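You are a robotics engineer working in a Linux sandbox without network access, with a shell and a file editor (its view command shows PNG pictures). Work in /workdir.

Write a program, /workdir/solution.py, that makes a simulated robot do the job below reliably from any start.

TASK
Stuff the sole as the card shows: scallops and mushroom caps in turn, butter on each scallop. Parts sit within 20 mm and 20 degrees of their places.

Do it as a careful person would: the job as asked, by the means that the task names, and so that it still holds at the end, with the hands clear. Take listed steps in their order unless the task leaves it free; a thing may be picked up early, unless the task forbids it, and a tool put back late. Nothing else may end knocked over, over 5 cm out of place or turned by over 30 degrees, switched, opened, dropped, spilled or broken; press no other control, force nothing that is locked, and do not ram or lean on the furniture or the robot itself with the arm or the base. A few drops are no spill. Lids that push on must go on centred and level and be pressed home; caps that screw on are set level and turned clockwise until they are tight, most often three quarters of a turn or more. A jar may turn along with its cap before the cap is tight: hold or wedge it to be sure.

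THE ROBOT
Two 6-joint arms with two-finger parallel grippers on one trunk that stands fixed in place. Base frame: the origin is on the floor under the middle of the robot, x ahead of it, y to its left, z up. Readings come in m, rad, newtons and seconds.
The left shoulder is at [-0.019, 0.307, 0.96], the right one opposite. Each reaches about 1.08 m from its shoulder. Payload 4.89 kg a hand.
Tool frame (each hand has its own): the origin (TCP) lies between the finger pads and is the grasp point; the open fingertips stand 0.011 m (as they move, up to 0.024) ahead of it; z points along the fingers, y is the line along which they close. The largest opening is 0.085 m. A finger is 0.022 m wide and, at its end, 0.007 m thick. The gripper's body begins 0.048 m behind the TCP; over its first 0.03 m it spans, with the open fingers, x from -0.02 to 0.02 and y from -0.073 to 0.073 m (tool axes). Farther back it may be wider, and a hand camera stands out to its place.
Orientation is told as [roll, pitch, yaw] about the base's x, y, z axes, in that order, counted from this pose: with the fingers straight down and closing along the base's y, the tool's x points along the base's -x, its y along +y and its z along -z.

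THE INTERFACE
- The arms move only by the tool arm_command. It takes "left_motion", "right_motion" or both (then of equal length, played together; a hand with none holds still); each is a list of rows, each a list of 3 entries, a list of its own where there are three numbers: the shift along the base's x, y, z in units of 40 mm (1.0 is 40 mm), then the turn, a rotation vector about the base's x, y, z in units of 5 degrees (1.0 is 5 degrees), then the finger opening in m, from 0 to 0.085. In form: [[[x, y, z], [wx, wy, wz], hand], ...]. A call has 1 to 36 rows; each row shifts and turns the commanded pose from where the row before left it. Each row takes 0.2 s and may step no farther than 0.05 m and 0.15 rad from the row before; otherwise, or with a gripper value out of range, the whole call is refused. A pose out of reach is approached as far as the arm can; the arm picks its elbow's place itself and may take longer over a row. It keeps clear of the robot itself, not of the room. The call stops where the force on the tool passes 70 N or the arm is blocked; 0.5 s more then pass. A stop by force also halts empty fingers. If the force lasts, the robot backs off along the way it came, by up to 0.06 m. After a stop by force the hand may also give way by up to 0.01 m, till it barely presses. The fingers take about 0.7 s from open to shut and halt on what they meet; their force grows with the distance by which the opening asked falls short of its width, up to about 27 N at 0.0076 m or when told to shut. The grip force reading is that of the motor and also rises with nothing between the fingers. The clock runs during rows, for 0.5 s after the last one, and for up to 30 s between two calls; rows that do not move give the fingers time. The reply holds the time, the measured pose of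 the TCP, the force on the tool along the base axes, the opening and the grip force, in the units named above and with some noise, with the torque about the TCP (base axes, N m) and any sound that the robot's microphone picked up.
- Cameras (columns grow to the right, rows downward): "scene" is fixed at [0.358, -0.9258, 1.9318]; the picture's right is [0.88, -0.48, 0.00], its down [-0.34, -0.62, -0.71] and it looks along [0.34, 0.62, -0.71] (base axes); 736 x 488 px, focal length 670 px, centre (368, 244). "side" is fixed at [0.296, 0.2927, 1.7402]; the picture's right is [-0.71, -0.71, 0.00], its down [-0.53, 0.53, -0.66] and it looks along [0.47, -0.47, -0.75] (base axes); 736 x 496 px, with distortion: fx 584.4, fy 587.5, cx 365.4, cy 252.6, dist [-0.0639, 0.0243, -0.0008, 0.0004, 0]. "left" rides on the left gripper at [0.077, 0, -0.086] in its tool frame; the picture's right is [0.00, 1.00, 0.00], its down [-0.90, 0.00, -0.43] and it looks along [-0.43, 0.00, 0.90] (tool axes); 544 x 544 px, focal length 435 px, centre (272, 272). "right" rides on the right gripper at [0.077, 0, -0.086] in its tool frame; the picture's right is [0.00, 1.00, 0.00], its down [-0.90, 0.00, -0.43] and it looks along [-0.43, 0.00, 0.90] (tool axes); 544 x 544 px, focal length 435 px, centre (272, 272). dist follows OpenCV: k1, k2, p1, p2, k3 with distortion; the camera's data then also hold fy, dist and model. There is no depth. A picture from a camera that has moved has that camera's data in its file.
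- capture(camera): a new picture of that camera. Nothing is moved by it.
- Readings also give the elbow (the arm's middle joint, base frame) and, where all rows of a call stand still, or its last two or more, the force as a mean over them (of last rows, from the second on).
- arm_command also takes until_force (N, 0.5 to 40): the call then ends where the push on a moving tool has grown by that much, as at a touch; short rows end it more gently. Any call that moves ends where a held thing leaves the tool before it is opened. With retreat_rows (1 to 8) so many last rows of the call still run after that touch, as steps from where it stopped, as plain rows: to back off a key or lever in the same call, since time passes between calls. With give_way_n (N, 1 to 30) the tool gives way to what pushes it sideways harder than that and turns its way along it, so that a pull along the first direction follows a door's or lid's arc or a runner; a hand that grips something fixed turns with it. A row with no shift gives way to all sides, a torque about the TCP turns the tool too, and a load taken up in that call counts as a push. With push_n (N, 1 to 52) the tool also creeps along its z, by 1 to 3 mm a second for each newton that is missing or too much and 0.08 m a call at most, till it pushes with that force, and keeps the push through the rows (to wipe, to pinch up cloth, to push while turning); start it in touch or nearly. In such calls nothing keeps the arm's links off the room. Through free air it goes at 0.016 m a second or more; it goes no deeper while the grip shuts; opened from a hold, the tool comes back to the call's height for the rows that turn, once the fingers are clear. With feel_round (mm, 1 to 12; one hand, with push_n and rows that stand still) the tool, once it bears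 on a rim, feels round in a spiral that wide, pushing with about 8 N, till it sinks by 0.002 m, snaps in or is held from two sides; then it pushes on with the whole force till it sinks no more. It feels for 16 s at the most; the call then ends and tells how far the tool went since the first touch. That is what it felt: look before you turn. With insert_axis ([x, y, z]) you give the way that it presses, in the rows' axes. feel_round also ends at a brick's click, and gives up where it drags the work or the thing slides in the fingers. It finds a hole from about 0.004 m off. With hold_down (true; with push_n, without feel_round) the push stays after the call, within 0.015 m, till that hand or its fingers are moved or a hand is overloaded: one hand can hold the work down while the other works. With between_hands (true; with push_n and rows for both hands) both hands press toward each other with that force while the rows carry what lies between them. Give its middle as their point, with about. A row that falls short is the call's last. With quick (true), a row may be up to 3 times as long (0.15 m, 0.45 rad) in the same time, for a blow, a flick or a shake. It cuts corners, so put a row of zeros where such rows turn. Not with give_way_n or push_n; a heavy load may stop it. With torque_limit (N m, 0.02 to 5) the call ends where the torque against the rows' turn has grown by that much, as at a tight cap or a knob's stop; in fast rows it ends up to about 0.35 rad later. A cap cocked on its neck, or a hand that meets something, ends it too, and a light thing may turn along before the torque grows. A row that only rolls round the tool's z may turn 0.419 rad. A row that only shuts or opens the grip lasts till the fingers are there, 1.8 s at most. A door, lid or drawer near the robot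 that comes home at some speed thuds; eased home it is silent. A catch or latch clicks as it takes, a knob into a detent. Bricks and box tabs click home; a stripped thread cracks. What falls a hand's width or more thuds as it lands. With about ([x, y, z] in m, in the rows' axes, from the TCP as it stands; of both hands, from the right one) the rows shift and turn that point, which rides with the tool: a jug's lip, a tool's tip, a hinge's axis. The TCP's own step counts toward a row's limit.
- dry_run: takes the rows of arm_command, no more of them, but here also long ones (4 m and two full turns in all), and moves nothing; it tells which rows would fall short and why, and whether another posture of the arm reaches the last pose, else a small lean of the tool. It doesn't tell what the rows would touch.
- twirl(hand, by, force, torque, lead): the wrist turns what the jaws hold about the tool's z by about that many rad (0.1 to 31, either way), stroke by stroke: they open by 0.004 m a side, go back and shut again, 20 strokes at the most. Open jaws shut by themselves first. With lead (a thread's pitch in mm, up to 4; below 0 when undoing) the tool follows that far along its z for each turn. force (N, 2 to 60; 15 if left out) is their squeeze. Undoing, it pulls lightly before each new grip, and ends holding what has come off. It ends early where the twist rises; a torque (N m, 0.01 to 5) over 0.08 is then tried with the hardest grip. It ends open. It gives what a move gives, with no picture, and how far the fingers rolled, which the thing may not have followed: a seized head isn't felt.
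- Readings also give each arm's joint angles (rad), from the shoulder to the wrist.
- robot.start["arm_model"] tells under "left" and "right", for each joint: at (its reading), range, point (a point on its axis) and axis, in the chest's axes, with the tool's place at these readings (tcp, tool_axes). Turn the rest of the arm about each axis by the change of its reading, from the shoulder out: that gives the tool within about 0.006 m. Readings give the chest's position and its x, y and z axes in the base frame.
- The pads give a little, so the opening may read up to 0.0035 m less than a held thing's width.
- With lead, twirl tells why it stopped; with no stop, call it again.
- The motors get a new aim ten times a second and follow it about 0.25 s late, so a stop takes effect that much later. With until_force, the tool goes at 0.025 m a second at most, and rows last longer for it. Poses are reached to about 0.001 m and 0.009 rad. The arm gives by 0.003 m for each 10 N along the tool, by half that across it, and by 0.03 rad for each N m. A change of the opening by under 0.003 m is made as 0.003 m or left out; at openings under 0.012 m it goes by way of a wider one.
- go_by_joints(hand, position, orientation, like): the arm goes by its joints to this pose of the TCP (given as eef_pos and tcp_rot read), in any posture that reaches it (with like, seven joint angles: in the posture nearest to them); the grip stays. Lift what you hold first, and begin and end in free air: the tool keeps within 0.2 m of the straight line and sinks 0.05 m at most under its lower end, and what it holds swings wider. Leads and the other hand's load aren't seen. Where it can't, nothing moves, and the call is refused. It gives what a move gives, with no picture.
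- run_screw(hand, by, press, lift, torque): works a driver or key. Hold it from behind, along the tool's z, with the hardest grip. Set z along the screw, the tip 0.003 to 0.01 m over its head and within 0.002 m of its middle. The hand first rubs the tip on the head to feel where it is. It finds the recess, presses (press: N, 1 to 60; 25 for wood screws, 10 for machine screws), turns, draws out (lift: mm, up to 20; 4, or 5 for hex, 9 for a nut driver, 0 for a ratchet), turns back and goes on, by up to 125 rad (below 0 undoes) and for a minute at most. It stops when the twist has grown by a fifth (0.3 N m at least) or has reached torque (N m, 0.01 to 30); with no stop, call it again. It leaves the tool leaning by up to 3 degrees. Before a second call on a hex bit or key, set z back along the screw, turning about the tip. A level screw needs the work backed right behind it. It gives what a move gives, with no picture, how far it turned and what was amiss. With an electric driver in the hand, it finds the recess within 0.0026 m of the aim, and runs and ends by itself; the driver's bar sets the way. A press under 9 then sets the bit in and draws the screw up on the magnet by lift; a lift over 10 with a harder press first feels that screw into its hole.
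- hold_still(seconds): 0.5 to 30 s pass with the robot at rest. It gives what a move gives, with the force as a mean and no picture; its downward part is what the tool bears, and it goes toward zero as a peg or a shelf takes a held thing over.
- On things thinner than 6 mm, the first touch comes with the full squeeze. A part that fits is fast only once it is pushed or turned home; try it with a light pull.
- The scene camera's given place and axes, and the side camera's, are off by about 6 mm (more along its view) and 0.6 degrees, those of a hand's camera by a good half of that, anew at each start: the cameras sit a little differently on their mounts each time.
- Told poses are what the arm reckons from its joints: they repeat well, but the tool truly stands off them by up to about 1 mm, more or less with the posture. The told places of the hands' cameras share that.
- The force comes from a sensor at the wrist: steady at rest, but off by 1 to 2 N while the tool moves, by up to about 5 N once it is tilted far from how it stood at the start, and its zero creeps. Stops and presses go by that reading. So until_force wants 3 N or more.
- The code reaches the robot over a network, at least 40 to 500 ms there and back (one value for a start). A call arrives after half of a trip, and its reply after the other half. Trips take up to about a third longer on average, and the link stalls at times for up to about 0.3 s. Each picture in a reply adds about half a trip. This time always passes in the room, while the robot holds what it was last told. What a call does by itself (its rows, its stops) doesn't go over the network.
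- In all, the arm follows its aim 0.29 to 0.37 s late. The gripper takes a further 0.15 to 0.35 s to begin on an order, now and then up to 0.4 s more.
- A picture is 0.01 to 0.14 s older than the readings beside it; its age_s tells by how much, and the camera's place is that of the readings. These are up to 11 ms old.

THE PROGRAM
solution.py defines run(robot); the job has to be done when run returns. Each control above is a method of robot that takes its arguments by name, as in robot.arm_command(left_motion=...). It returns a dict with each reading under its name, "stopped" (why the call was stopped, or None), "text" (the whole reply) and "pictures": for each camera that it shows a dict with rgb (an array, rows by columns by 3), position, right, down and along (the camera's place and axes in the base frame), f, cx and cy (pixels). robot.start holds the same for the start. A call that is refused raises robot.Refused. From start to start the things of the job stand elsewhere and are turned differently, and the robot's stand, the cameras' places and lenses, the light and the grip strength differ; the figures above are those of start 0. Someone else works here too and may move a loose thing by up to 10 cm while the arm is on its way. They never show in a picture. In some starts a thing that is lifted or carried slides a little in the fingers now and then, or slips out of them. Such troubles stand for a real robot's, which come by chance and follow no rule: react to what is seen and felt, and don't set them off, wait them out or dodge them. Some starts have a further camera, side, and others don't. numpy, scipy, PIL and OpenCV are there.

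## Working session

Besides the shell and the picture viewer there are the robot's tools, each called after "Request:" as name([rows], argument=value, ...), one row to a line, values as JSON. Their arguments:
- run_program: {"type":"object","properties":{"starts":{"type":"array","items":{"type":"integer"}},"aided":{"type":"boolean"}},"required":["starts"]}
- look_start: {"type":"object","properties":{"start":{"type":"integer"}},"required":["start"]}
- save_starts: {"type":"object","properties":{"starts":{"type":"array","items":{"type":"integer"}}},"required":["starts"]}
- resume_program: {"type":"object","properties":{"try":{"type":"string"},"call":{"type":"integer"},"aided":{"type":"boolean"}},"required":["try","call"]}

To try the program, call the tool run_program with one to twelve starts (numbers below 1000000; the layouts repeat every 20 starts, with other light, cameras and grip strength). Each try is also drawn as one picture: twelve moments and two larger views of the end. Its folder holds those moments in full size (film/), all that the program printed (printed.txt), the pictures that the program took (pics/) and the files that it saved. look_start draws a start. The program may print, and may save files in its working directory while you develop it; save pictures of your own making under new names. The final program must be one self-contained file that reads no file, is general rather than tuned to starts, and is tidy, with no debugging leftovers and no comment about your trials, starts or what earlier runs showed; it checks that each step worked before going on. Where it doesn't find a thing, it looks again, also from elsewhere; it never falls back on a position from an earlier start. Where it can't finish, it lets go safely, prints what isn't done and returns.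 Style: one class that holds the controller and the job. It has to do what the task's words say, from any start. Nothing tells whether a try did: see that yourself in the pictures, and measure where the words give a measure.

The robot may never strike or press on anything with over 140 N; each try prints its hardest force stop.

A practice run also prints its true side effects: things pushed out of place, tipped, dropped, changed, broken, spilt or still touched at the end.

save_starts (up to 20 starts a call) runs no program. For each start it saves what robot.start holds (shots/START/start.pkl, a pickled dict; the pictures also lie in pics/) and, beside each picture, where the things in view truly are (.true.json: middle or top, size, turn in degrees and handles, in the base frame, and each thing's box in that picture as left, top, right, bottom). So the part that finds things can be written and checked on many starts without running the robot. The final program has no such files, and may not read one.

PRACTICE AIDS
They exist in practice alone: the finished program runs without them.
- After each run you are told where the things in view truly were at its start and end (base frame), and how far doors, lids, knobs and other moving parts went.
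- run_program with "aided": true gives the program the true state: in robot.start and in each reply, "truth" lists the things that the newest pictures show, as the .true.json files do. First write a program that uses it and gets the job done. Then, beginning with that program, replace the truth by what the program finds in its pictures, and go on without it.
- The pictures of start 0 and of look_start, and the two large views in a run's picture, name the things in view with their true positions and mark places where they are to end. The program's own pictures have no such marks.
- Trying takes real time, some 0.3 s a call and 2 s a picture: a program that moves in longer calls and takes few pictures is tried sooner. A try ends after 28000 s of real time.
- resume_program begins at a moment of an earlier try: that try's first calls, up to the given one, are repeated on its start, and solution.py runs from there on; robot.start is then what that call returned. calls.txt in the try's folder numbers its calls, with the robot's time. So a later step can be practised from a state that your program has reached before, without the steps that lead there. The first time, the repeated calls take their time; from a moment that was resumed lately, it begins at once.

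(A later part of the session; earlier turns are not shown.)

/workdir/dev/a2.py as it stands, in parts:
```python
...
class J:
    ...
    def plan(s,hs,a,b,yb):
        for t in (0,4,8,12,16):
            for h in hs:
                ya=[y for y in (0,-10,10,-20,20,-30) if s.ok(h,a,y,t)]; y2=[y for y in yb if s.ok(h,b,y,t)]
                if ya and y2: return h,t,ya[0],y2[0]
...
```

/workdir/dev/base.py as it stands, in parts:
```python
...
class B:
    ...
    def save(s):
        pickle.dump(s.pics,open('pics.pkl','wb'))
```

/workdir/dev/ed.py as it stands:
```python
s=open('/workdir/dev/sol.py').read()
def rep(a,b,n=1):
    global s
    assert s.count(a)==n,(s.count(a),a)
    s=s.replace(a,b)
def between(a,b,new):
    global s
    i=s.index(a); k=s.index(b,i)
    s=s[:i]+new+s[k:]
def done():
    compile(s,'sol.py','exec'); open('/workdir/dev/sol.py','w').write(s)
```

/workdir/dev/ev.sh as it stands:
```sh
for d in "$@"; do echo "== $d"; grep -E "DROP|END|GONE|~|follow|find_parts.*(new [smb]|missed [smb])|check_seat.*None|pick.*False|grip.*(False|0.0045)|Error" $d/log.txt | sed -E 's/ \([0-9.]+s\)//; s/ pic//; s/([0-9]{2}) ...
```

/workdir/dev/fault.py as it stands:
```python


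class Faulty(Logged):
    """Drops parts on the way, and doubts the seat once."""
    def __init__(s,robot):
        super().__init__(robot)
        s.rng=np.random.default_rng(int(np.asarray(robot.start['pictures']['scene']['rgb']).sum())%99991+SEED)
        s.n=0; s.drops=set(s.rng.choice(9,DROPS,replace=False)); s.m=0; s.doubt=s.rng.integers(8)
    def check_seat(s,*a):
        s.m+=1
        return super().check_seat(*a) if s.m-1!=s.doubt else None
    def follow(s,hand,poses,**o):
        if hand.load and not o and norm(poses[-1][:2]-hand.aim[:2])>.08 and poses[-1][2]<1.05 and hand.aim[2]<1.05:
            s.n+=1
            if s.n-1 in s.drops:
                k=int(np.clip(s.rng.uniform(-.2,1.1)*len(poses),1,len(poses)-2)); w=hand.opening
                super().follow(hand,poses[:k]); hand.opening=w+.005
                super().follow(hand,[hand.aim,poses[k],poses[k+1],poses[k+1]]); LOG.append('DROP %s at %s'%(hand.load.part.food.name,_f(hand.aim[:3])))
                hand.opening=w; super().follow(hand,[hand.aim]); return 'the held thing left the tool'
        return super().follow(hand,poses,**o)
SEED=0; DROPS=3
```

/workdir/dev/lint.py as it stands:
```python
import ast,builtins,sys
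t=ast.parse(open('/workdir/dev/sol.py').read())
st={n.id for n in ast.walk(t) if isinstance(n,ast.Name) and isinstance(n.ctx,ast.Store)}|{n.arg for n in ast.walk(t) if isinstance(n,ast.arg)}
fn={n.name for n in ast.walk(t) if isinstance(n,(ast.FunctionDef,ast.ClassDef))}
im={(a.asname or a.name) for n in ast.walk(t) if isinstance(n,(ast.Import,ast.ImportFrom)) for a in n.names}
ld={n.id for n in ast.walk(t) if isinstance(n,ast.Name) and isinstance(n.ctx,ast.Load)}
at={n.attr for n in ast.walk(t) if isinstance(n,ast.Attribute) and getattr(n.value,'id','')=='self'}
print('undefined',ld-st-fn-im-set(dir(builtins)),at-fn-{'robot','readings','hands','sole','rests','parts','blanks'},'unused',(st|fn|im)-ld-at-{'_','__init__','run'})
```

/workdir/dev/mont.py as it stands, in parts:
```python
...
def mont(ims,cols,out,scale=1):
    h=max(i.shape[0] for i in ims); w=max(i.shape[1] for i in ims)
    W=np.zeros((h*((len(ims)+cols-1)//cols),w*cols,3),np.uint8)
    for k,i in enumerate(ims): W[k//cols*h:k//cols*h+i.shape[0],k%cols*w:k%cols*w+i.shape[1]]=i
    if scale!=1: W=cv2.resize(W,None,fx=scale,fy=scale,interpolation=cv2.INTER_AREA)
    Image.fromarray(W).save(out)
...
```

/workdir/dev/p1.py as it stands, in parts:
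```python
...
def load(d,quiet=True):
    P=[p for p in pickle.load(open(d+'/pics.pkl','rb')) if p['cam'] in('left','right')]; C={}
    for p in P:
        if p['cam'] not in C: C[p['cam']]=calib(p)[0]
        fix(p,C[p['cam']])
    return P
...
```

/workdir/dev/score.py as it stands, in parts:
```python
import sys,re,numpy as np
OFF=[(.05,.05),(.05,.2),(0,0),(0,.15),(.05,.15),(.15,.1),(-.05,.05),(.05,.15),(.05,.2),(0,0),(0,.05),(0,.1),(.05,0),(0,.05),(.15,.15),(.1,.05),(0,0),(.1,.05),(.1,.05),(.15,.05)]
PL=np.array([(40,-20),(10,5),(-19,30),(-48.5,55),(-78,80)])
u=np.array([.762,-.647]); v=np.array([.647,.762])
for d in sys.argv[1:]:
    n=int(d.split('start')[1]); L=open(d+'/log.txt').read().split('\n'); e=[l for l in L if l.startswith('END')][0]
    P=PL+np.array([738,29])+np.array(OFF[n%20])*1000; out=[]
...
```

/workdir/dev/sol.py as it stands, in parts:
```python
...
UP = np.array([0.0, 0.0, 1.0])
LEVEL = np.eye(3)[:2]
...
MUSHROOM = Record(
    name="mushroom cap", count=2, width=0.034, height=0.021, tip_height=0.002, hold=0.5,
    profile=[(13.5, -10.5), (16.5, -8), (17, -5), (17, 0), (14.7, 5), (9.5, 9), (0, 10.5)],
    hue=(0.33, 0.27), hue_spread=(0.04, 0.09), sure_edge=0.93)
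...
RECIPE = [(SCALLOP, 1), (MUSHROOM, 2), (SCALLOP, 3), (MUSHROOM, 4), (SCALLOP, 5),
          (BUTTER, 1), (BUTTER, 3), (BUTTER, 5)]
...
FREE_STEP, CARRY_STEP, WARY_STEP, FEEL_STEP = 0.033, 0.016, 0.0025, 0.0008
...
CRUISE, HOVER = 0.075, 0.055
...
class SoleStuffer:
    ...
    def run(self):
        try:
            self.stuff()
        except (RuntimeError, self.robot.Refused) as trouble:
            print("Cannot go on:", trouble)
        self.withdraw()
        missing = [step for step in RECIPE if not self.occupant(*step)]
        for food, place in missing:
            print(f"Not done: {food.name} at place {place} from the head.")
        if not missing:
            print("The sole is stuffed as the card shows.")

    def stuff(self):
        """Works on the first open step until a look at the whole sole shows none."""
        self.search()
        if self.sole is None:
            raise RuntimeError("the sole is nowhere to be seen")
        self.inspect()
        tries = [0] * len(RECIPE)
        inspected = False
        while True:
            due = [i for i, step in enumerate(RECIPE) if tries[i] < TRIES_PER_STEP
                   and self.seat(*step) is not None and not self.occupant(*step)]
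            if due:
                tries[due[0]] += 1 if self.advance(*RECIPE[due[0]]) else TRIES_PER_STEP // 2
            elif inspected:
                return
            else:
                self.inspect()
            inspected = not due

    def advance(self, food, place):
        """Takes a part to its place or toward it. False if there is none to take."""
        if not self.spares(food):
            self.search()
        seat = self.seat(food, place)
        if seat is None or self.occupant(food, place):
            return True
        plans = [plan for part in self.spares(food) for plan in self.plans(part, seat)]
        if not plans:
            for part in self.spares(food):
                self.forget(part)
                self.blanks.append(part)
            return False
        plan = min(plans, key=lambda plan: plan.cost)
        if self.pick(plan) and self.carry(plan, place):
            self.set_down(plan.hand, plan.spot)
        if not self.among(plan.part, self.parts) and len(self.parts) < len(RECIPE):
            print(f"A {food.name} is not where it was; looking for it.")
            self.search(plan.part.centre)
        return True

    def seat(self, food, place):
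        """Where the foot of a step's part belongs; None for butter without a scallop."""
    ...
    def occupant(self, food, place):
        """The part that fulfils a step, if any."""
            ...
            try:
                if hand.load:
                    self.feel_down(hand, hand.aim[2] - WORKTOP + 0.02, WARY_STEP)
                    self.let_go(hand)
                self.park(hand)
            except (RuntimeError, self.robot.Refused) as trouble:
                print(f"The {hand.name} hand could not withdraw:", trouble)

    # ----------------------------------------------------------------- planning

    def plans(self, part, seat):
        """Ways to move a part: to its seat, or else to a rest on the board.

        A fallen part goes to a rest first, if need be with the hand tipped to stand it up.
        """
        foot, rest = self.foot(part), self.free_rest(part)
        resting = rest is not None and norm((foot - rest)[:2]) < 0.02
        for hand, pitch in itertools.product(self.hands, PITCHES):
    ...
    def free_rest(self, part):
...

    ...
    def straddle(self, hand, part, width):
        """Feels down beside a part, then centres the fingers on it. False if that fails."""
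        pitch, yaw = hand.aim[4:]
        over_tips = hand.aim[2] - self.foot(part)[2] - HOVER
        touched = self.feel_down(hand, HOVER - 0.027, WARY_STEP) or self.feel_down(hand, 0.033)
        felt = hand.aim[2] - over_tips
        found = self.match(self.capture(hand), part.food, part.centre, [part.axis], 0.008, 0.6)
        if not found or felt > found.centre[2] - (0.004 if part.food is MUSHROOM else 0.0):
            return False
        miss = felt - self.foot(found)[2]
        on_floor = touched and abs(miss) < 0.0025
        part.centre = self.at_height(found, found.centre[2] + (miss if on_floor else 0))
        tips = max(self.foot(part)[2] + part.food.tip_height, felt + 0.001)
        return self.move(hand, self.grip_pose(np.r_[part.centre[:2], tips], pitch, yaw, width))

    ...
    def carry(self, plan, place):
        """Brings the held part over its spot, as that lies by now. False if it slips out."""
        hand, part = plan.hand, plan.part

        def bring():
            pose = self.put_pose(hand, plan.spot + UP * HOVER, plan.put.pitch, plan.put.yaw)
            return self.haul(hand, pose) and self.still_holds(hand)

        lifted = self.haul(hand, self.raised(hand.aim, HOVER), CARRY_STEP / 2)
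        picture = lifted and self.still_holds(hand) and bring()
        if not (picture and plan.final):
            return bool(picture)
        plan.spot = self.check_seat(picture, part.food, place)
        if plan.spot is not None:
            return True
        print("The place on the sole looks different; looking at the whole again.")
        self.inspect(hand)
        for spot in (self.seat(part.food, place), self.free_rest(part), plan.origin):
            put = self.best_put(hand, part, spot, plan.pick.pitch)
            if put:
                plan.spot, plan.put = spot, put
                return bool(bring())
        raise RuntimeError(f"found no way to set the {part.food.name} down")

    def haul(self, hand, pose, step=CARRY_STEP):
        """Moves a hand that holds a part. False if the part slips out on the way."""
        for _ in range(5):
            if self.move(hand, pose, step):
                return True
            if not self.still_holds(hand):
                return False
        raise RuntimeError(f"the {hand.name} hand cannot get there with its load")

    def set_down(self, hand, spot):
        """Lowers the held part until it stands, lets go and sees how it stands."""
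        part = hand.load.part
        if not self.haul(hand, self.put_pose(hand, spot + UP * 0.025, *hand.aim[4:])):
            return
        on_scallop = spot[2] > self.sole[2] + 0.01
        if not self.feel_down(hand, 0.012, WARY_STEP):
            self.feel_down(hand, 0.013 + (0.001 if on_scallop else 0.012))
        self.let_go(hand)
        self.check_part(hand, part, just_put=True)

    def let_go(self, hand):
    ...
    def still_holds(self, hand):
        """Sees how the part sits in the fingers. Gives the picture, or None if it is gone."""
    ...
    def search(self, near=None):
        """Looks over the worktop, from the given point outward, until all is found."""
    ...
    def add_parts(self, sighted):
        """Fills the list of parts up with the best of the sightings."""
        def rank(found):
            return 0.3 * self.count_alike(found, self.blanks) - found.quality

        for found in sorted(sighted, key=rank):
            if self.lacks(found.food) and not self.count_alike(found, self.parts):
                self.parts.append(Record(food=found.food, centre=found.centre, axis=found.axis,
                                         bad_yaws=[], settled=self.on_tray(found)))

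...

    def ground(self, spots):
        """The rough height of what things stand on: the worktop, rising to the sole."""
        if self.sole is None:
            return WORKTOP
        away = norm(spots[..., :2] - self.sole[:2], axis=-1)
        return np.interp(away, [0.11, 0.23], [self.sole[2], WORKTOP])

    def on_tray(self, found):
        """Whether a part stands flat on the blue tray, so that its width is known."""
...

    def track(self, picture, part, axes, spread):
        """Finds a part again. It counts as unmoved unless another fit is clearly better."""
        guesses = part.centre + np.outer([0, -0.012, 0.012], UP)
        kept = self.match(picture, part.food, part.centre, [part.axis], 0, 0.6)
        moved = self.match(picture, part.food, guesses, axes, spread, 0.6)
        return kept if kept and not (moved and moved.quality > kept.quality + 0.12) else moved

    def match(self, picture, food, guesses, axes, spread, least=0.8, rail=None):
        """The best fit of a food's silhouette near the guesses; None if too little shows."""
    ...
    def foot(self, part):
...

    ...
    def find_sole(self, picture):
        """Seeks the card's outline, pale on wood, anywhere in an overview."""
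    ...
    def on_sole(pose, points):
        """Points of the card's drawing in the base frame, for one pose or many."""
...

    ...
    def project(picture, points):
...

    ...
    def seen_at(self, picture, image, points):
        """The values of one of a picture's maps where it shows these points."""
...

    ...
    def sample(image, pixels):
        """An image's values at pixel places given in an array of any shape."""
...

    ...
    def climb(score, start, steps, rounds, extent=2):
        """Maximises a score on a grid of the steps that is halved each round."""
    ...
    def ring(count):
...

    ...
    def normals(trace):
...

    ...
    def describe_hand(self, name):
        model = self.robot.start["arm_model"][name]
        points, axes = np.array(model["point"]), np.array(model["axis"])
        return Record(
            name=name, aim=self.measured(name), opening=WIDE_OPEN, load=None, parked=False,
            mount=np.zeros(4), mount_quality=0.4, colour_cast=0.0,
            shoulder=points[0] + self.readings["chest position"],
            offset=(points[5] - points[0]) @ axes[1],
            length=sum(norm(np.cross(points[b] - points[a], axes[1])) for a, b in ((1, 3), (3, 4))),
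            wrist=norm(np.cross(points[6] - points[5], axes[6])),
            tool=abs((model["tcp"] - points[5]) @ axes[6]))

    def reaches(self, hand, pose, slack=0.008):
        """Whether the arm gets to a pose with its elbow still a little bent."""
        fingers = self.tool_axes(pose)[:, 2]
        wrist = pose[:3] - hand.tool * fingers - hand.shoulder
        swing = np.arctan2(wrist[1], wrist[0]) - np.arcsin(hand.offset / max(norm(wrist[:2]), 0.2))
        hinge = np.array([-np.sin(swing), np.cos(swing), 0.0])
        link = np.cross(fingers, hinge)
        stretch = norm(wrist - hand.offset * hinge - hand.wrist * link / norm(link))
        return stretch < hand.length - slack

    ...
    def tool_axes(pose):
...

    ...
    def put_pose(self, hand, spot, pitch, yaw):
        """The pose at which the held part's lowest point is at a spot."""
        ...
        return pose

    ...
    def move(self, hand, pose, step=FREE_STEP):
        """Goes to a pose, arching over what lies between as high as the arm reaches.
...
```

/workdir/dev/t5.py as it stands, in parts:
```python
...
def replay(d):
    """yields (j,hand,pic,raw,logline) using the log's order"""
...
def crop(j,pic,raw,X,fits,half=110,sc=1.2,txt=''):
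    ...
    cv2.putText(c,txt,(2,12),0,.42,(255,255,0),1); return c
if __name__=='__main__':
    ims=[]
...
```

```bash
cd /workdir; python - <<'EOF'
import json,glob
keys=set(); tk=set()
for f in glob.glob('shots/*/pics/*.true.json'):
    d=json.load(open(f)); keys|=set(d); 
    for t in d['things']: tk|=set(t)
print(keys,tk)
EOF
cd dev; cat > /tmp/e.py <<'EOF'
import sys,re; sys.path.insert(0,'/workdir/dev')
from ed import *
rep('''        except (RuntimeError, self.robot.Refused) as trouble:
            print("Cannot go on:", trouble)''','''        except Exception as trouble:    # whatever it is, the hands must let go and get clear
            print("Cannot go on:", trouble)''')
done()
EOF
python /tmp/e.py; sed -i 's/SEED=0/SEED=5/' fault.py; cat sol.py wrap.py fault.py > ../solution.py; python - <<'EOF'
from PIL import Image
im=Image.open('/workdir/start0/pics/000_left.png'); im.save('/tmp/m.png')
EOF
```

```text
{'time_s', 'things'} {'name', 'corners', 'centre', 'foot_top_z', 'yaw', 'top_z', 'tilt', 'handles', 'lies_open', 'size', 'box', 'own_corners'}
```

View /tmp/m.png

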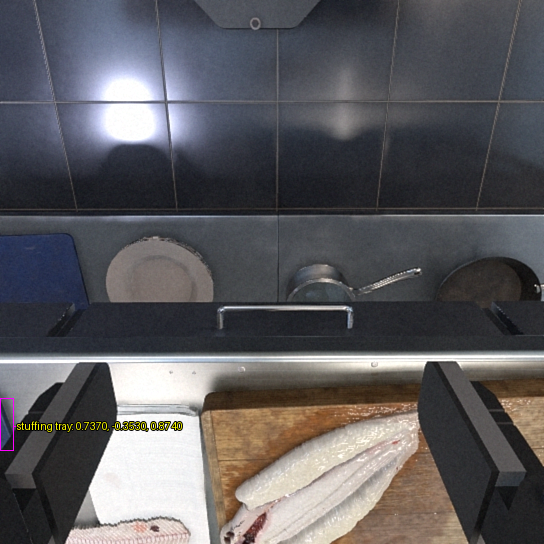

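View /workdir/start0/pics/000_scene.png

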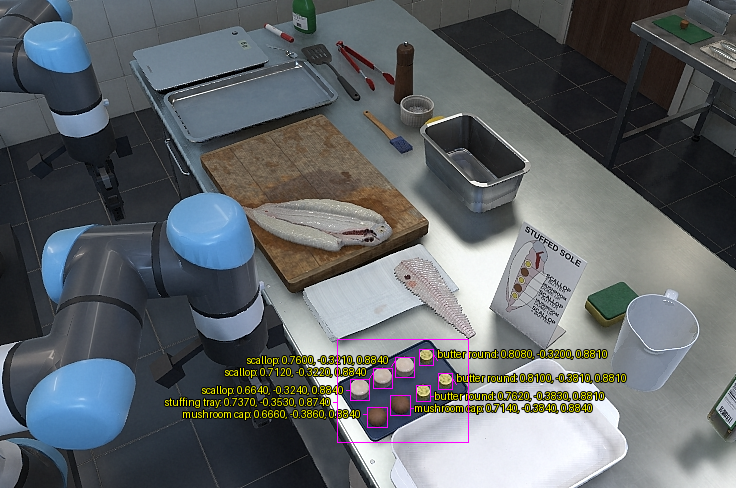

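```bash
cd /workdir; python - <<'EOF'
from PIL import Image
im=Image.open('runs/018_start453/film.png'); im.crop((0,600,1280,1000)).save('/tmp/m.png')
EOF
ls runs/018_start453/film | tail -4
```

```text
08_187s.png
09_224s.png
10_268s.png
11_308s.png
```

View /tmp/m.png

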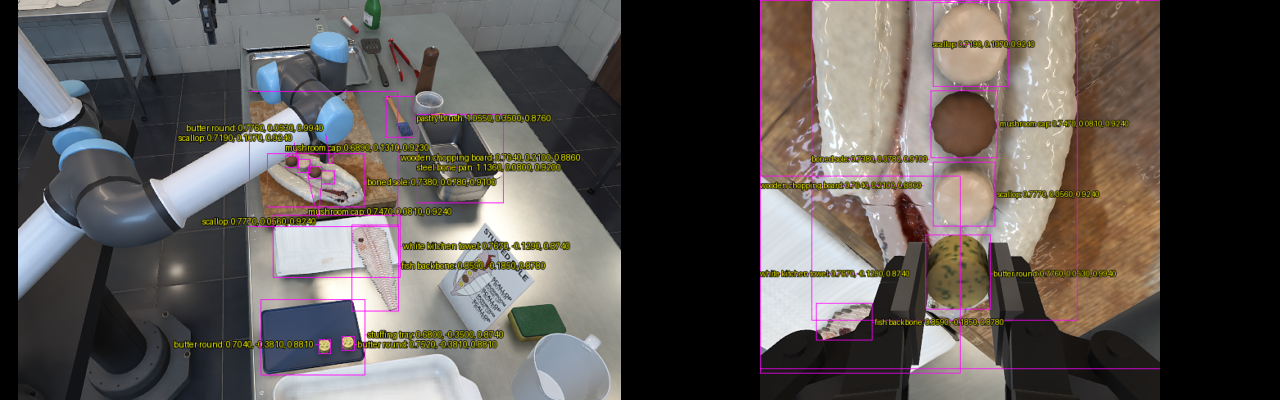

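```bash
cd /workdir; ls . dev; ls /tmp/*.png | head -30; grep -l -i card dev/*.py; ls runs/003_start16 runs/002_start5 runs/003_start16/pics | head -50 | tr '\n' ' '
```

```text
.:
dev
pics
runs
shots
solution.py
start0

dev:
a1.py
a2.py
base.py
brief.sh
c1.py
c2.py
card.png
e1.py
e2.py
e3.py
e4.py
ed.py
ev.sh
fault.py
fish.png
geo.py
k1.py
lint.py
mont.py
p1.py
p2.py
score.py
sol.py
sol_v1.py
sol_v2.py
summ.sh
t1.py
t10.py
t11.py
t2.py
t3.py
t4.py
t5.py
t6.py
t7.py
t8.py
t9.py
wrap.py
/tmp/card.png
/tmp/m.png
/tmp/m0.png
/tmp/m1.png
/tmp/m2.png
/tmp/m3.png
dev/c1.py
dev/c2.py
dev/e1.py
dev/sol.py
dev/sol_v1.py
dev/sol_v2.py
runs/002_start5: pics  runs/003_start16: calls.txt film film.png pics pics.pkl printed.txt solution.py  runs/003_start16/pics: 000_left.json 000_left.png 000_right.json 000_right.png 000_scene.json 000_scene.png 000_side.json 000_side.png 002_right.json 002_right.png 004_right.json 004_right.png 007_right.json 007_right.png 009_right.json 009_right.png 011_right.json 011_right.png 012_scene.json 012_scene.png 013_side.json 013_side.png 016_left.json 016_left.png 019_left.json 019_left.png 021_left.json 021_left.png 024_left.json 024_left.png 026_left.json 026_left.png 028_left.json 028_left.png 
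```

```bash
cd /workdir/dev; cat > t8.py <<'EOF'
from t5 import *
d='../runs/018_start566'
for j,h,pic,raw,l in replay(d): pass
j.find_sole(pic)
a,b=np.meshgrid(np.arange(.21,-.19,-.0008),np.arange(.11,-.12,-.0008),indexing='ij')
P=j.on_sole(j.sole,np.c_[a.ravel(),b.ravel()])+UP*.005
im=j.seen_at(pic,raw.astype(np.float32),P).reshape(*a.shape,3).astype(np.uint8)
c=np.array(Image.open('card.png').convert('RGB')); c=cv2.resize(c,(c.shape[1]*len(im)//len(c),len(im)),interpolation=cv2.INTER_AREA)[:,:800]
Image.fromarray(np.hstack([im,c])).save('/tmp/m.png')
EOF
python t8.py
```

```text
(no output)
```

View /tmp/m.png

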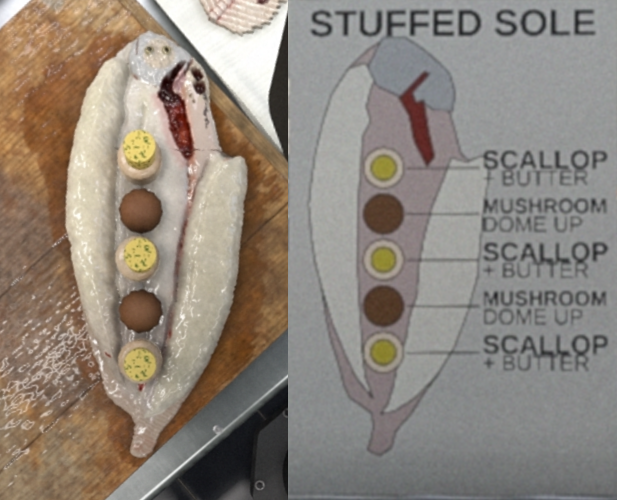

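Request:
run_program(starts=[453,657,679,701,724], aided=true)

```text
start 453: the program ran to its end; ended at 597 s after 309 calls; force stops 0; side effects: none; picture: runs/019_start453/film.png
truly, at the start (base frame, m): scallop middle [0.608, -0.319, 0.884], turned -90.0 degrees; mushroom cap middle [0.608, -0.381, 0.884], turned -90.0 degrees; scallop middle [0.656, -0.319, 0.884], turned -90.0 degrees; mushroom cap middle [0.656, -0.381, 0.884], turned -90.0 degrees; scallop middle [0.704, -0.319, 0.884], turned -90.0 degrees; butter round middle [0.704, -0.381, 0.881], turned -90.0 degrees; butter round middle [0.752, -0.319, 0.881], turned -90.0 degrees; butter round middle [0.752, -0.381, 0.881], turned -90.0 degrees; stuffing tray middle [0.68, -0.35, 0.874], turned -90.0 degrees; oven dish middle [0.77, -0.55, 0.895], turned 0.0 degrees; white kitchen towel middle [0.767, -0.129, 0.874], its own corners [[0.62, -0.191, 0.876], [0.62, -0.066, 0.873], [0.63, -0.065, 0.88], [0.627, -0.186, 0.877]], 18% lying open
truly, at the end (base frame, m): scallop middle [0.657, 0.156, 0.922], turned -132.0 degrees; mushroom cap middle [0.687, 0.129, 0.923], turned -128.0 degrees; scallop middle [0.718, 0.105, 0.924], turned -129.0 degrees; mushroom cap middle [0.75, 0.081, 0.924], turned -90.0 degrees; scallop middle [0.777, 0.055, 0.924], turned -130.0 degrees; butter round middle [0.719, 0.105, 0.942], turned -157.0 degrees; butter round middle [0.778, 0.054, 0.942], turned -131.0 degrees; butter round middle [0.656, 0.154, 0.94], turned -130.0 degrees; stuffing tray middle [0.68, -0.35, 0.874], turned -90.0 degrees; oven dish middle [0.77, -0.55, 0.895], turned 0.0 degrees; wooden chopping board middle [0.764, 0.21, 0.886], turned -87.0 degrees
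truly, parts that move: cloth drawer slides from 0 (shut) to 380 (open) mm: 0 at the start, 0 to 0 on the way, 0 at the end; wrapping drawer slides from 0 (shut) to 380 (open) mm: 0 at the start, 0 to 0 on the way, 0 at the end
The mushroom cap slipped out of the fingers.
A mushroom cap is not where it was; looking for it.
The place on the sole looks different; looking at the whole again.
The scallop slipped out of the fingers.
A scallop is not where it was; looking for it.
The butter round slipped out of the fingers.
A butter round is not where it was; looking for it.
The sole is stuffed as the card shows.

start 657: the program ran to its end; ended at 760 s after 347 calls; force stops 0; side effects: none; picture: runs/019_start657/film.png
truly, at the start (base frame, m): scallop middle [0.708, -0.319, 0.884], turned -90.0 degrees; mushroom cap middle [0.708, -0.381, 0.884], turned -90.0 degrees; scallop middle [0.756, -0.319, 0.884], turned -90.0 degrees; mushroom cap middle [0.756, -0.381, 0.884], turned -90.0 degrees; scallop middle [0.804, -0.319, 0.884], turned -90.0 degrees; butter round middle [0.804, -0.381, 0.881], turned -90.0 degrees; butter round middle [0.852, -0.319, 0.881], turned -90.0 degrees; butter round middle [0.852, -0.381, 0.881], turned -90.0 degrees; stuffing tray middle [0.78, -0.35, 0.874], turned -90.0 degrees; boned sole middle [0.838, 0.078, 0.91]
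truly, at the end (base frame, m): scallop middle [0.757, 0.156, 0.922], turned -139.0 degrees; mushroom cap middle [0.786, 0.132, 0.923], turned -99.0 degrees; scallop middle [0.813, 0.104, 0.924], turned -99.0 degrees; mushroom cap middle [0.841, 0.074, 0.924], turned -102.0 degrees; scallop middle [0.874, 0.056, 0.924], turned -79.0 degrees; butter round middle [0.757, 0.153, 0.94], turned -70.0 degrees; butter round middle [0.873, 0.054, 0.942], turned 97.0 degrees; butter round middle [0.815, 0.102, 0.942], turned -80.0 degrees; stuffing tray middle [0.78, -0.35, 0.874], turned -90.0 degrees
truly, parts that move: cloth drawer slides from 0 (shut) to 380 (open) mm: 0 at the start, 0 to 0 on the way, 0 at the end; wrapping drawer slides from 0 (shut) to 380 (open) mm: 0 at the start, 0 to 0 on the way, 0 at the end
The mushroom cap slipped out of the fingers.
A mushroom cap is not where it was; looking for it.
The place on the sole looks different; looking at the whole again.
The scallop slipped out of the fingers.
A scallop is not where it was; looking for it.
The butter round slipped out of the fingers.
A butter round is not where it was; looking for it.
The sole is stuffed as the card shows.

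start 679: the program ran to its end; ended at 254 s after 122 calls; force stops 0; side effects: none; picture: runs/019_start679/film.png
truly, at the start (base frame, m): scallop middle [0.761, -0.314, 0.884], turned -87.0 degrees; mushroom cap middle [0.764, -0.376, 0.884], turned -87.0 degrees; scallop middle [0.809, -0.312, 0.884], turned -87.0 degrees; mushroom cap middle [0.812, -0.374, 0.884], turned -87.0 degrees; scallop middle [0.856, -0.309, 0.884], turned -87.0 degrees; butter round middle [0.86, -0.371, 0.881], turned -87.0 degrees; butter round middle [0.904, -0.307, 0.881], turned -87.0 degrees; butter round middle [0.908, -0.369, 0.881], turned -87.0 degrees; stuffing tray middle [0.834, -0.342, 0.874], turned -87.0 degrees; oven dish middle [0.92, -0.55, 0.895], turned 0.0 degrees
truly, at the end (base frame, m): scallop middle [0.761, -0.314, 0.884], turned -87.0 degrees; mushroom cap middle [0.764, -0.376, 0.884], turned -87.0 degrees; scallop middle [0.809, -0.312, 0.884], turned -87.0 degrees; mushroom cap middle [0.812, -0.374, 0.884], turned -87.0 degrees; scallop middle [0.795, -0.012, 0.919], turned 111.0 degrees; butter round middle [0.86, -0.371, 0.881], turned -87.0 degrees; butter round middle [0.904, -0.307, 0.881], turned -87.0 degrees; butter round middle [0.908, -0.369, 0.881], turned -87.0 degrees; stuffing tray middle [0.834, -0.342, 0.874], turned -87.0 degrees
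truly, parts that move: cloth drawer slides from 0 (shut) to 380 (open) mm: 0 at the start, 0 to 0 on the way, 0 at the end; wrapping drawer slides from 0 (shut) to 380 (open) mm: 0 at the start, 0 to 0 on the way, 0 at the end
The scallop slipped out of the fingers.
A scallop is not where it was; looking for it.
Cannot go on: the right hand cannot get there with its load
Not done: scallop at place 1 from the head.
Not done: mushroom cap at place 2 from the head.
Not done: scallop at place 3 from the head.
Not done: mushroom cap at place 4 from the head.
Not done: scallop at place 5 from the head.
Not done: butter round at place 1 from the head.
Not done: butter round at place 3 from the head.
Not done: butter round at place 5 from the head.

start 701: the program ran to its end; ended at 863 s after 469 calls; force stops 0; side effects: none; picture: runs/019_start701/film.png
truly, at the start (base frame, m): scallop middle [0.671, -0.157, 0.884], turned -95.0 degrees; mushroom cap middle [0.666, -0.219, 0.884], turned -95.0 degrees; scallop middle [0.719, -0.161, 0.884], turned -95.0 degrees; mushroom cap middle [0.714, -0.223, 0.884], turned -95.0 degrees; scallop middle [0.767, -0.165, 0.884], turned -95.0 degrees; butter round middle [0.762, -0.227, 0.881], turned -95.0 degrees; butter round middle [0.815, -0.169, 0.881], turned -95.0 degrees; butter round middle [0.81, -0.231, 0.881], turned -95.0 degrees; boned sole middle [0.789, 0.228, 0.91]; wooden chopping board middle [0.815, 0.359, 0.886], turned -87.0 degrees; stuffing tray middle [0.741, -0.194, 0.874], turned -95.0 degrees; white kitchen towel middle [0.817, 0.02, 0.874], its own corners [[0.67, -0.042, 0.876], [0.67, 0.083, 0.873], [0.68, 0.085, 0.88], [0.677, -0.036, 0.877]], 18% lying open; cloth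 drawer middle [0.791, 0.2, 0.73], slid to 0.0 (shut 0.0, open 0.38)
truly, at the end (base frame, m): scallop middle [0.708, 0.307, 0.922], turned -133.0 degrees; mushroom cap middle [0.795, 0.227, 0.924], turned -135.0 degrees; scallop middle [0.825, 0.204, 0.924], turned -135.0 degrees; mushroom cap middle [0.733, 0.279, 0.922], turned -17.0 degrees; scallop middle [0.764, 0.257, 0.924], turned -123.0 degrees; butter round middle [0.766, 0.256, 0.942], turned -116.0 degrees; butter round middle [0.826, 0.203, 0.942], turned -104.0 degrees; butter round middle [0.707, 0.308, 0.94], turned -176.0 degrees; oven dish middle [0.82, -0.4, 0.895], turned 0.0 degrees; wooden chopping board middle [0.815, 0.359, 0.886], turned -87.0 degrees; boned sole middle [0.787, 0.227, 0.91]; stuffing tray middle [0.741, -0.194, 0.874], turned -95.0 degrees
truly, parts that move: cloth drawer slides from 0 (shut) to 380 (open) mm: 0 at the start, 0 to 0 on the way, 0 at the end; wrapping drawer slides from 0 (shut) to 380 (open) mm: 0 at the start, 0 to 0 on the way, 0 at the end
A scallop is not where it was; looking for it.
The mushroom cap slipped out of the fingers.
A mushroom cap is not where it was; looking for it.
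No grip on the mushroom cap; looking again.
The mushroom cap slipped out of the fingers.
A mushroom cap is not where it was; looking for it.
The mushroom cap slipped out of the fingers.
A mushroom cap is not where it was; looking for it.
The mushroom cap slipped out of the fingers.
A mushroom cap is not where it was; looking for it.
The place on the sole looks different; looking at the whole again.
The sole is stuffed as the card shows.

start 724: the program ran to its end; ended at 681 s after 348 calls; force stops 0; side effects: none; picture: runs/019_start724/film.png
truly, at the start (base frame, m): scallop middle [0.663, -0.222, 0.884], turned -86.0 degrees; mushroom cap middle [0.668, -0.283, 0.884], turned -86.0 degrees; scallop middle [0.711, -0.218, 0.884], turned -86.0 degrees; mushroom cap middle [0.716, -0.28, 0.884], turned -86.0 degrees; scallop middle [0.759, -0.214, 0.884], turned -86.0 degrees; butter round middle [0.763, -0.276, 0.881], turned -86.0 degrees; butter round middle [0.807, -0.211, 0.881], turned -86.0 degrees; butter round middle [0.811, -0.273, 0.881], turned -86.0 degrees; boned sole middle [0.788, 0.178, 0.91]; white kitchen towel middle [0.817, -0.03, 0.874], its own corners [[0.67, -0.092, 0.876], [0.67, 0.033, 0.873], [0.68, 0.035, 0.88], [0.677, -0.086, 0.877]], 18% lying open; wooden chopping board middle [0.814, 0.309, 0.886], turned -87.0 degrees; stuffing tray middle [0.737, -0.247, 0.874], turned -86.0 degrees
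truly, at the end (base frame, m): scallop middle [0.826, 0.157, 0.924], turned -124.0 degrees; mushroom cap middle [0.794, 0.184, 0.924], turned -129.0 degrees; scallop middle [0.767, 0.209, 0.924], turned -117.0 degrees; mushroom cap middle [0.736, 0.232, 0.923], turned -131.0 degrees; scallop middle [0.708, 0.257, 0.922], turned -116.0 degrees; butter round middle [0.71, 0.258, 0.94], turned -64.0 degrees; butter round middle [0.826, 0.158, 0.942], turned -163.0 degrees; butter round middle [0.767, 0.212, 0.942], turned -44.0 degrees; stuffing tray middle [0.737, -0.247, 0.874], turned -86.0 degrees; oven dish middle [0.82, -0.45, 0.895], turned 0.0 degrees; wooden chopping board middle [0.814, 0.309, 0.886], turned -87.0 degrees; boned sole middle [0.788, 0.178, 0.91]
truly, parts that move: cloth drawer slides from 0 (shut) to 380 (open) mm: 0 at the start, 0 to 0 on the way, 0 at the end; wrapping drawer slides from 0 (shut) to 380 (open) mm: 0 at the start, 0 to 0 on the way, 0 at the end
The mushroom cap slipped out of the fingers.
A mushroom cap is not where it was; looking for it.
The mushroom cap slipped out of the fingers.
A mushroom cap is not where it was; looking for it.
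The place on the sole looks different; looking at the whole again.
The mushroom cap slipped out of the fingers.
A mushroom cap is not where it was; looking for it.
The sole is stuffed as the card shows.
```

```bash
cd /workdir; python dev/score.py runs/019_*; bash dev/ev.sh runs/019_* | grep -v ^END | cut -c1-130
```

```text
453 s1 +2-4/2 m2 +3-1/1 s3 +2-4/2 m4 +1-5/3 s5 -0-4/4 b1 +3-4/2 b3 +3-3/2 b5 +0-6/4
657 s1 -1-5/2 m2 +1-12/2 s3 -1-8/2 m4 -1-4/3 s5 -0-4/4 b1 -1-7/178 b3 +1-8/2 b5 +2-7/4
679 m1 +156-438/0 m1 +192-405/0 s1 +114-392/0 s1 +149-360/0 s2 -15-137/78 b1 +219-294/0 b1 +226-372/0 b1 +262-339/0
701 s1 +1-6/2 m2 +2-7/1 s3 -3-5/1 m4 -2-8/179 s5 -0-3/3 b1 +2-6/2 b3 -0-4/1 b5 -2-3/3
724 s1 -0-3/1 m2 -3-3/1 s3 -2-1/1 m4 -1-4/3 s5 -0-3/3 b1 -1-2/1 b3 -3+1/1 b5 +1-1/3
== runs/019_start453
DROP mushroom cap at [664,-333,957]
110 find_parts => n30 8 new m[658,-366,883] missed 
DROP scallop at [611,-272,958]
310 find_parts => n15 8 new s[607,-305,891] missed 
DROP butter round at [716,-3.7,1001]
464 find_parts => n26 8 new b?[710,-40,912] missed 
== runs/019_start657
DROP mushroom cap at [774,-241,967]
127 find_parts => n27 8 new m?[777,-270,879] missed 
DROP scallop at [741,62,987]
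401 find_parts => n22 8 new s?[739,28,915] missed 
DROP butter round at [865,53,1017]
545 find_parts => n11 8 new b?[875,15,912] missed 
548k plan(left b?[875,15,912] -> [873,55,934] pick -8/-50 put [ -8. -40.] cost 4.0) => False 
== runs/019_start679
DROP scallop at [852,31,992]
138 find_parts => n13 8 new s~?[818,-0.7,925] missed 
150 check_part right s~?[818,-0.7,925] => None s~?[821,-1,919]/92 Ts[820,-2,919]/90
211 grip right s~?[820,-2,920] 0.0352 => True 0.0341 0.0348 1.6
211k plan(right s~?[818,-0.7,925] -> [793,5.8,906] pick -4/60 put [ 48. -60.] cost 17.3) => True 
== runs/019_start701
120 check_part left s[671,-159,889] => None GONE Ts[725,-174,884]/0
120k plan(left s[671,-159,889] -> [766,256,913] pick 0/0 put [  0. -40.] cost 13.1) => False 
128 find_parts => n37 8 new s[723,-174,892] missed 
DROP mushroom cap at [717,-61,967]
302 find_parts => n15 8 new m?[719,-99,879] missed 
333k plan(left m?[719,-99,879] -> [736,281,913] pick 0/0 put [  0. -40.] cost 12.7) => False 
DROP mushroom cap at [726,76,969]
411 find_parts => n29 8 new m?[724,42,881] missed 
463 find_parts => n28 8 new m?[724,42,880] missed 
DROP mushroom cap at [731,208,988]
540 find_parts => n23 8 new m?[700,149,924] missed 
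== runs/019_start724
DROP mushroom cap at [673,-237,958]
114 find_parts => n32 8 new m[674,-267,883] missed 
DROP mushroom cap at [713,-100,967]
172 find_parts => n26 8 new m?[712,-129,879] missed 
DROP mushroom cap at [723,97,982]
355 find_parts => n25 8 new m?[729,59,907] missed 
```

```bash
cd /workdir; awk '$1>=211' runs/019_start679/log.txt | cut -c1-140 | head -12; awk '$1>=411 && $1<=460' runs/019_start701/log.txt | cut -c1-150; cd dev; cat > t8.py <<'EOF'
from t5 import *
ims=[]
for j,h,pic,raw,l in replay('../runs/019_start701'):
    t=int(l.split()[0]) or t
    if (411<t<460 or 540<t<600) and ' look' not in l:
        c=cv2.resize(raw[170:480,130:415],(214,232)); cv2.putText(c,' '.join(l.split()[:2]),(2,12),0,.45,(255,255,0),1); ims.append(c)
    if t>600: break
mont(ims,5,'/tmp/m.png')
EOF
python t8.py
```

```text
DROP scallop at [852.1, 31.5, 992.3]
211 grip right s~?[820.7, -2, 920.4] 0.0352 => True 0.0341 0.0348 1.6 (0.1s)
211 pick plan(right s~?[818.5, -0.7, 925.8] -> [793.9, 5.8, 906.6] pick -4/60 put [ 48. -60.] cost 17.3) => True  (1.0s)
215 still_holds right => pic [-2.3, -0, 8.8] 1.8 (0.0s)
220 still_holds right => pic [-2.3, -0, 8.8] 1.4 (0.0s)
225 still_holds right => pic [-2.3, -0, 8.8] 2.1 (0.0s)
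229 still_holds right => pic [-2.3, -0, 8.8] 2.1 (0.0s)
233 still_holds right => pic [-2.3, -0, 8.8] 1.9 (0.0s)
238 still_holds right => pic [-2.3, -0, 8.8] 1.7 (0.0s)
244 feel_down right 0.1263 0.0025 => True [797.1, -11.5, 927] (0.0s)
END s[761, -314, 884]/0 m[764, -376, 884]/0 s[809, -312, 884]/0 m[812, -374, 884]/0 s[798, -11, 970]/78 b[860, -371, 881]/0 b[904, -307, 881
411 look [723.7, 75.6] => pic  (0.1s)
411 find_parts pic => n29 8 new m?[724.3, 42.6, 881.2] missed  (0.9s)
414 check_part left m?[724.3, 42.6, 881.2] => None m?[722.9, 43.4, 886.9]/0 Tm[724, 44, 886]/0 (0.9s)
420 feel_down left 0.0280 0.0025 => False [722.9, 43.4, 925.3] (0.0s)
429 feel_down left 0.0330 => True [722.9, 43.4, 897.6] (0.0s)
448 grip left m?[722.8, 43.8, 886.2] 0.0340 => True 0.0353 0.0348 0.7 (0.1s)
448 pick plan(left m?[724.3, 42.6, 881.2] -> [736.8, 281.7, 913] pick 0/0 put [  0. -40.] cost 7.5) => True  (1.1s)
452 still_holds left => None  (0.0s)
```

View /tmp/m.png

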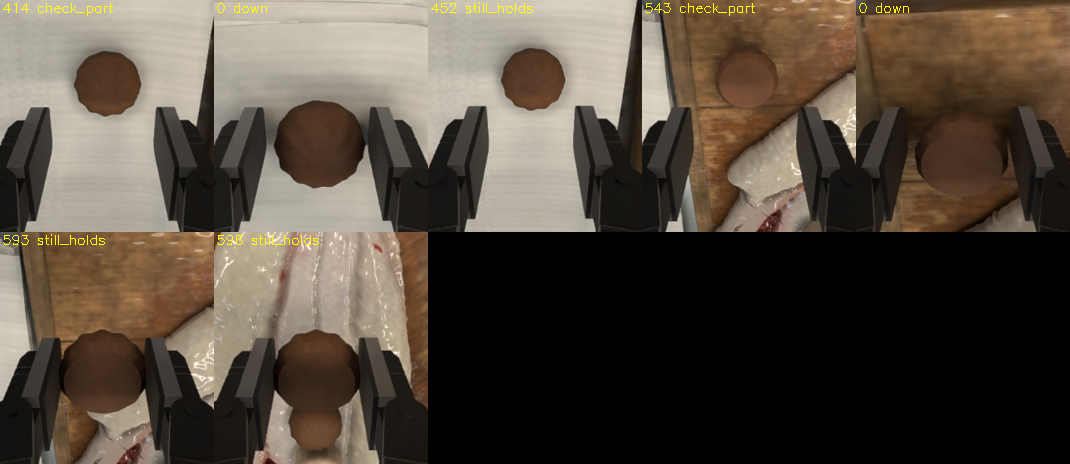

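```bash
cd /workdir/dev; cat > /tmp/e.py <<'EOF'
import sys,re; sys.path.insert(0,'/workdir/dev')
from ed import *
rep('''            self.set_down(plan.hand, plan.spot)
        if not self.among''','''            self.set_down(plan.hand, plan.spot)
        if plan.hand.load:
            self.put_back(plan)
        if not self.among''')
between('''    def haul(''','''    def set_down(''','''    def haul(self, hand, pose, step=CARRY_STEP):
        """Moves a hand that holds a part. False if it falls short or the part slips out."""
        for _ in range(5):
            if self.move(hand, pose, step):
                return True
            if not self.still_holds(hand):
                return False
        hand.beyond_reach.append(pose)
        return False

    def put_back(self, plan):
        """Returns the held part to where it was taken from."""
        hand, pick = plan.hand, plan.pick
        print(f"The {hand.name} hand cannot get there; putting the {plan.part.food.name} back.")
        if self.haul(hand, self.put_pose(hand, plan.origin + UP * HOVER, pick.pitch, pick.yaw)):
            self.set_down(hand, plan.origin)
        if hand.load:
            raise RuntimeError(f"found no way to set the {plan.part.food.name} down")

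''')
rep('''        for spot in (self.seat(part.food, place), self.free_rest(part), plan.origin):''','''        for spot in (self.seat(part.food, place), self.free_rest(part)):''')
rep('''        raise RuntimeError(f"found no way to set the {part.food.name} down")
''','''        return False
''')
rep('''as that lies by now. False if it slips out."""''','''as that lies by now. False if that fails."""''')
rep('''mount=np.zeros(4), mount_quality=0.4, colour_cast=0.0,''','''mount=np.zeros(4), mount_quality=0.4, colour_cast=0.0, beyond_reach=[],''')
rep('''        fingers = self.tool_axes(pose)[:, 2]
''','''        if any(norm((pose - far)[:3]) < 0.04 and norm((pose - far)[3:]) < 0.2
               for far in hand.beyond_reach):
            return False
        fingers = self.tool_axes(pose)[:, 2]
''')
rep('''    def ground(self, spots):''','''    def flat_top(self, found):
        """How sharply the rim of a flat top shows inside an outline; a dome has none."""
        picture = found.picture
        toward = (picture.eye - found.centre) @ LEVEL.T @ LEVEL
        ways = self.ring(48)[self.ring(48) @ toward > 0.5 * norm(toward)]
        radii = np.arange(0.011, 0.0175, 0.0005)[:, None, None]
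        top = found.centre + UP * found.food.height / 2
        shades = self.seen_at(picture, picture.tones, top + radii * ways)[..., 0]
        return np.abs(shades[3:] - shades[:-3]).mean(-1).max()

    def ground(self, spots):''')
done()
EOF
python /tmp/e.py; cat > t12.py <<'EOF'
from t5 import *
from multiprocessing import Pool
def one(d):
    out=[]
    for j,h,pic,raw,l in replay(d):
        m=re.search(r'check_part \w+ m.*None m.* Tm(\[.*?\])/(\d+)',l)
        if m:
            r=j.match(pic,MUSHROOM,np.array(eval(m.group(1)))/1000,[UP],.006,.6)
            if r: out.append((round(float(j.flat_top(r)),3),int(m.group(2)),crop(j,pic,raw,r.centre,[],64,.75,'%.2f %s'%(j.flat_top(r),m.group(2)))))
    return out
if __name__=='__main__':
    with Pool(2) as P: O=sorted(sum(P.map(one,sorted(glob.glob('../runs/01[6-9]_*')),1),[]),key=lambda o:-o[0])
    print(len(O),[o[:2] for o in O[:14]],O[len(O)//2][0],[o[:2] for o in O if o[1]>20]); mont([o[2] for o in O[:12]],12,'/tmp/m.png')
EOF
python t12.py
```

```text
124 [(0.112, 0), (0.109, 0), (0.108, 0), (0.108, 0), (0.108, 0), (0.103, 0), (0.1, 0), (0.098, 0), (0.098, 0), (0.098, 0), (0.096, 0), (0.095, 0), (0.095, 0), (0.095, 0)] 0.068 [(0.092, 180), (0.064, 179), (0.061, 23), (0.04, 22)]
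```

```bash
cd /workdir/dev; cat > t12.py <<'EOF'
from t5 import *
from multiprocessing import Pool
def ridge(j,pic,r,gap):
    toward=(pic.eye-r.centre)*[1,1,0]; ring=j.ring(48); sel=ring@toward>.3*norm(toward)
    rim=ring*.0148; top=r.centre+UP*.0105; n=j.normals(j.project(pic,top+rim))[sel]; rim=rim[sel]; im=np.ascontiguousarray(pic.tones[...,0])
    def sc(c):
        px=j.project(pic,c[:,None]+rim); a,b=(j.sample(im,px+g*n)-j.sample(im,px-g*n) for g in(gap,3*gap))
        return np.abs(np.median(a-b/3,-1))
    return j.climb(sc,top,LEVEL*.0005,1,4)[1]
def one(d):
    out=[]; last=None
    for j,h,pic,raw,l in replay(d):
        m=re.search(r'check_part \w+ m.*None m.* Tm(\[.*?\])/(\d+)',l)
        tag='hover'
        if l=='0 down': m=last; tag='down'
        last=m
        if m:
            r=j.match(pic,MUSHROOM,np.array(eval(m.group(1)))/1000,[UP],.006,.6)
            if r:
                q=j.match(pic,MUSHROOM,r.centre,[-UP],.003,.5)
                out.append((tag,round(float(ridge(j,pic,r,2.5)),3),int(m.group(2)),round(float(q.quality-r.quality),2) if q else -1))
    return out
if __name__=='__main__':
    with Pool(2) as P: O=sorted(sum(P.map(one,sorted(glob.glob('../runs/01[6-9]_*')),1),[]),key=lambda o:-o[1])
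    for tag in('hover','down'):
        G=[o[1:] for o in O if o[0]==tag]; print(tag,len(G),G[:8],G[len(G)//2][0],[o for o in G if o[1]>20],sorted(o[2] for o in G)[-6:])
EOF
python t12.py
```

```text
hover 124 [(0.056, 180, -0.07), (0.055, 179, 0.01), (0.036, 3, -0.01), (0.033, 1, -0.01), (0.029, 0, -0.01), (0.028, 0, 0.01), (0.028, 3, 0.0), (0.027, 3, -0.01)] 0.016 [(0.056, 180, -0.07), (0.055, 179, 0.01), (0.016, 22, 0.02), (0.015, 23, -0.0)] [0.02, 0.02, 0.02, 0.02, 0.03, 0.03]
down 68 [(0.043, 0, -0.14), (0.039, 0, -0.06), (0.032, 0, -0.24), (0.027, 0, -0.07), (0.026, 0, -0.13), (0.025, 0, -0.1), (0.025, 0, -0.17), (0.024, 0, -0.08)] 0.016 [(0.022, 22, -0.1), (0.022, 180, 0.21), (0.014, 23, -0.07)] [-0.03, -0.03, -0.02, -0.02, 0.0, 0.21]
```

```bash
cd /workdir/dev; cat > /tmp/e.py <<'EOF'
import sys,re; sys.path.insert(0,'/workdir/dev')
from ed import *
between('''    def flat_top(''','''    def ground(self''','')
rep('''        miss = felt - self.foot(found)[2]
''','''        part.dome_down = self.dome_down(found)
        miss = felt - self.foot(found)[2]
''')
rep('''    def track(self''','''    def dome_down(self, found):
        """Whether a close sighting shows a mushroom cap that lies upside down."""
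        if found.food is not MUSHROOM:
            return False
        turned = self.match(found.picture, MUSHROOM, found.centre, [-UP], 0.003, 0.5)
        return bool(turned) and turned.quality > found.quality + 0.12

    def track(self''')
rep('''                                         bad_yaws=[], settled=self.on_tray(found)))''','''                                         settled=self.on_tray(found), dome_down=False, bad_yaws=[]))''')
between('''        missing = [step for''','''    def stuff(self)''','''        self.report()

''')
rep('''    # ----------------------------------------------------------------- planning
''','''    def report(self):
        faults = []
        for food, place in RECIPE:
            part = self.occupant(food, place)
            if not part or part.dome_down:
                fault = "lies dome down" if part else "is missing"
                faults.append(f"Not done: the {food.name} at place {place} from the head {fault}.")
        print("\\n".join(faults) or "The sole is stuffed as the card shows.")

    # ----------------------------------------------------------------- planning
''')
done()
EOF
python /tmp/e.py; python lint.py; awk 'length>100' sol.py; cat sol.py wrap.py fault.py > ../solution.py
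```

```text
undefined {'trouble'} set() unused set()
```

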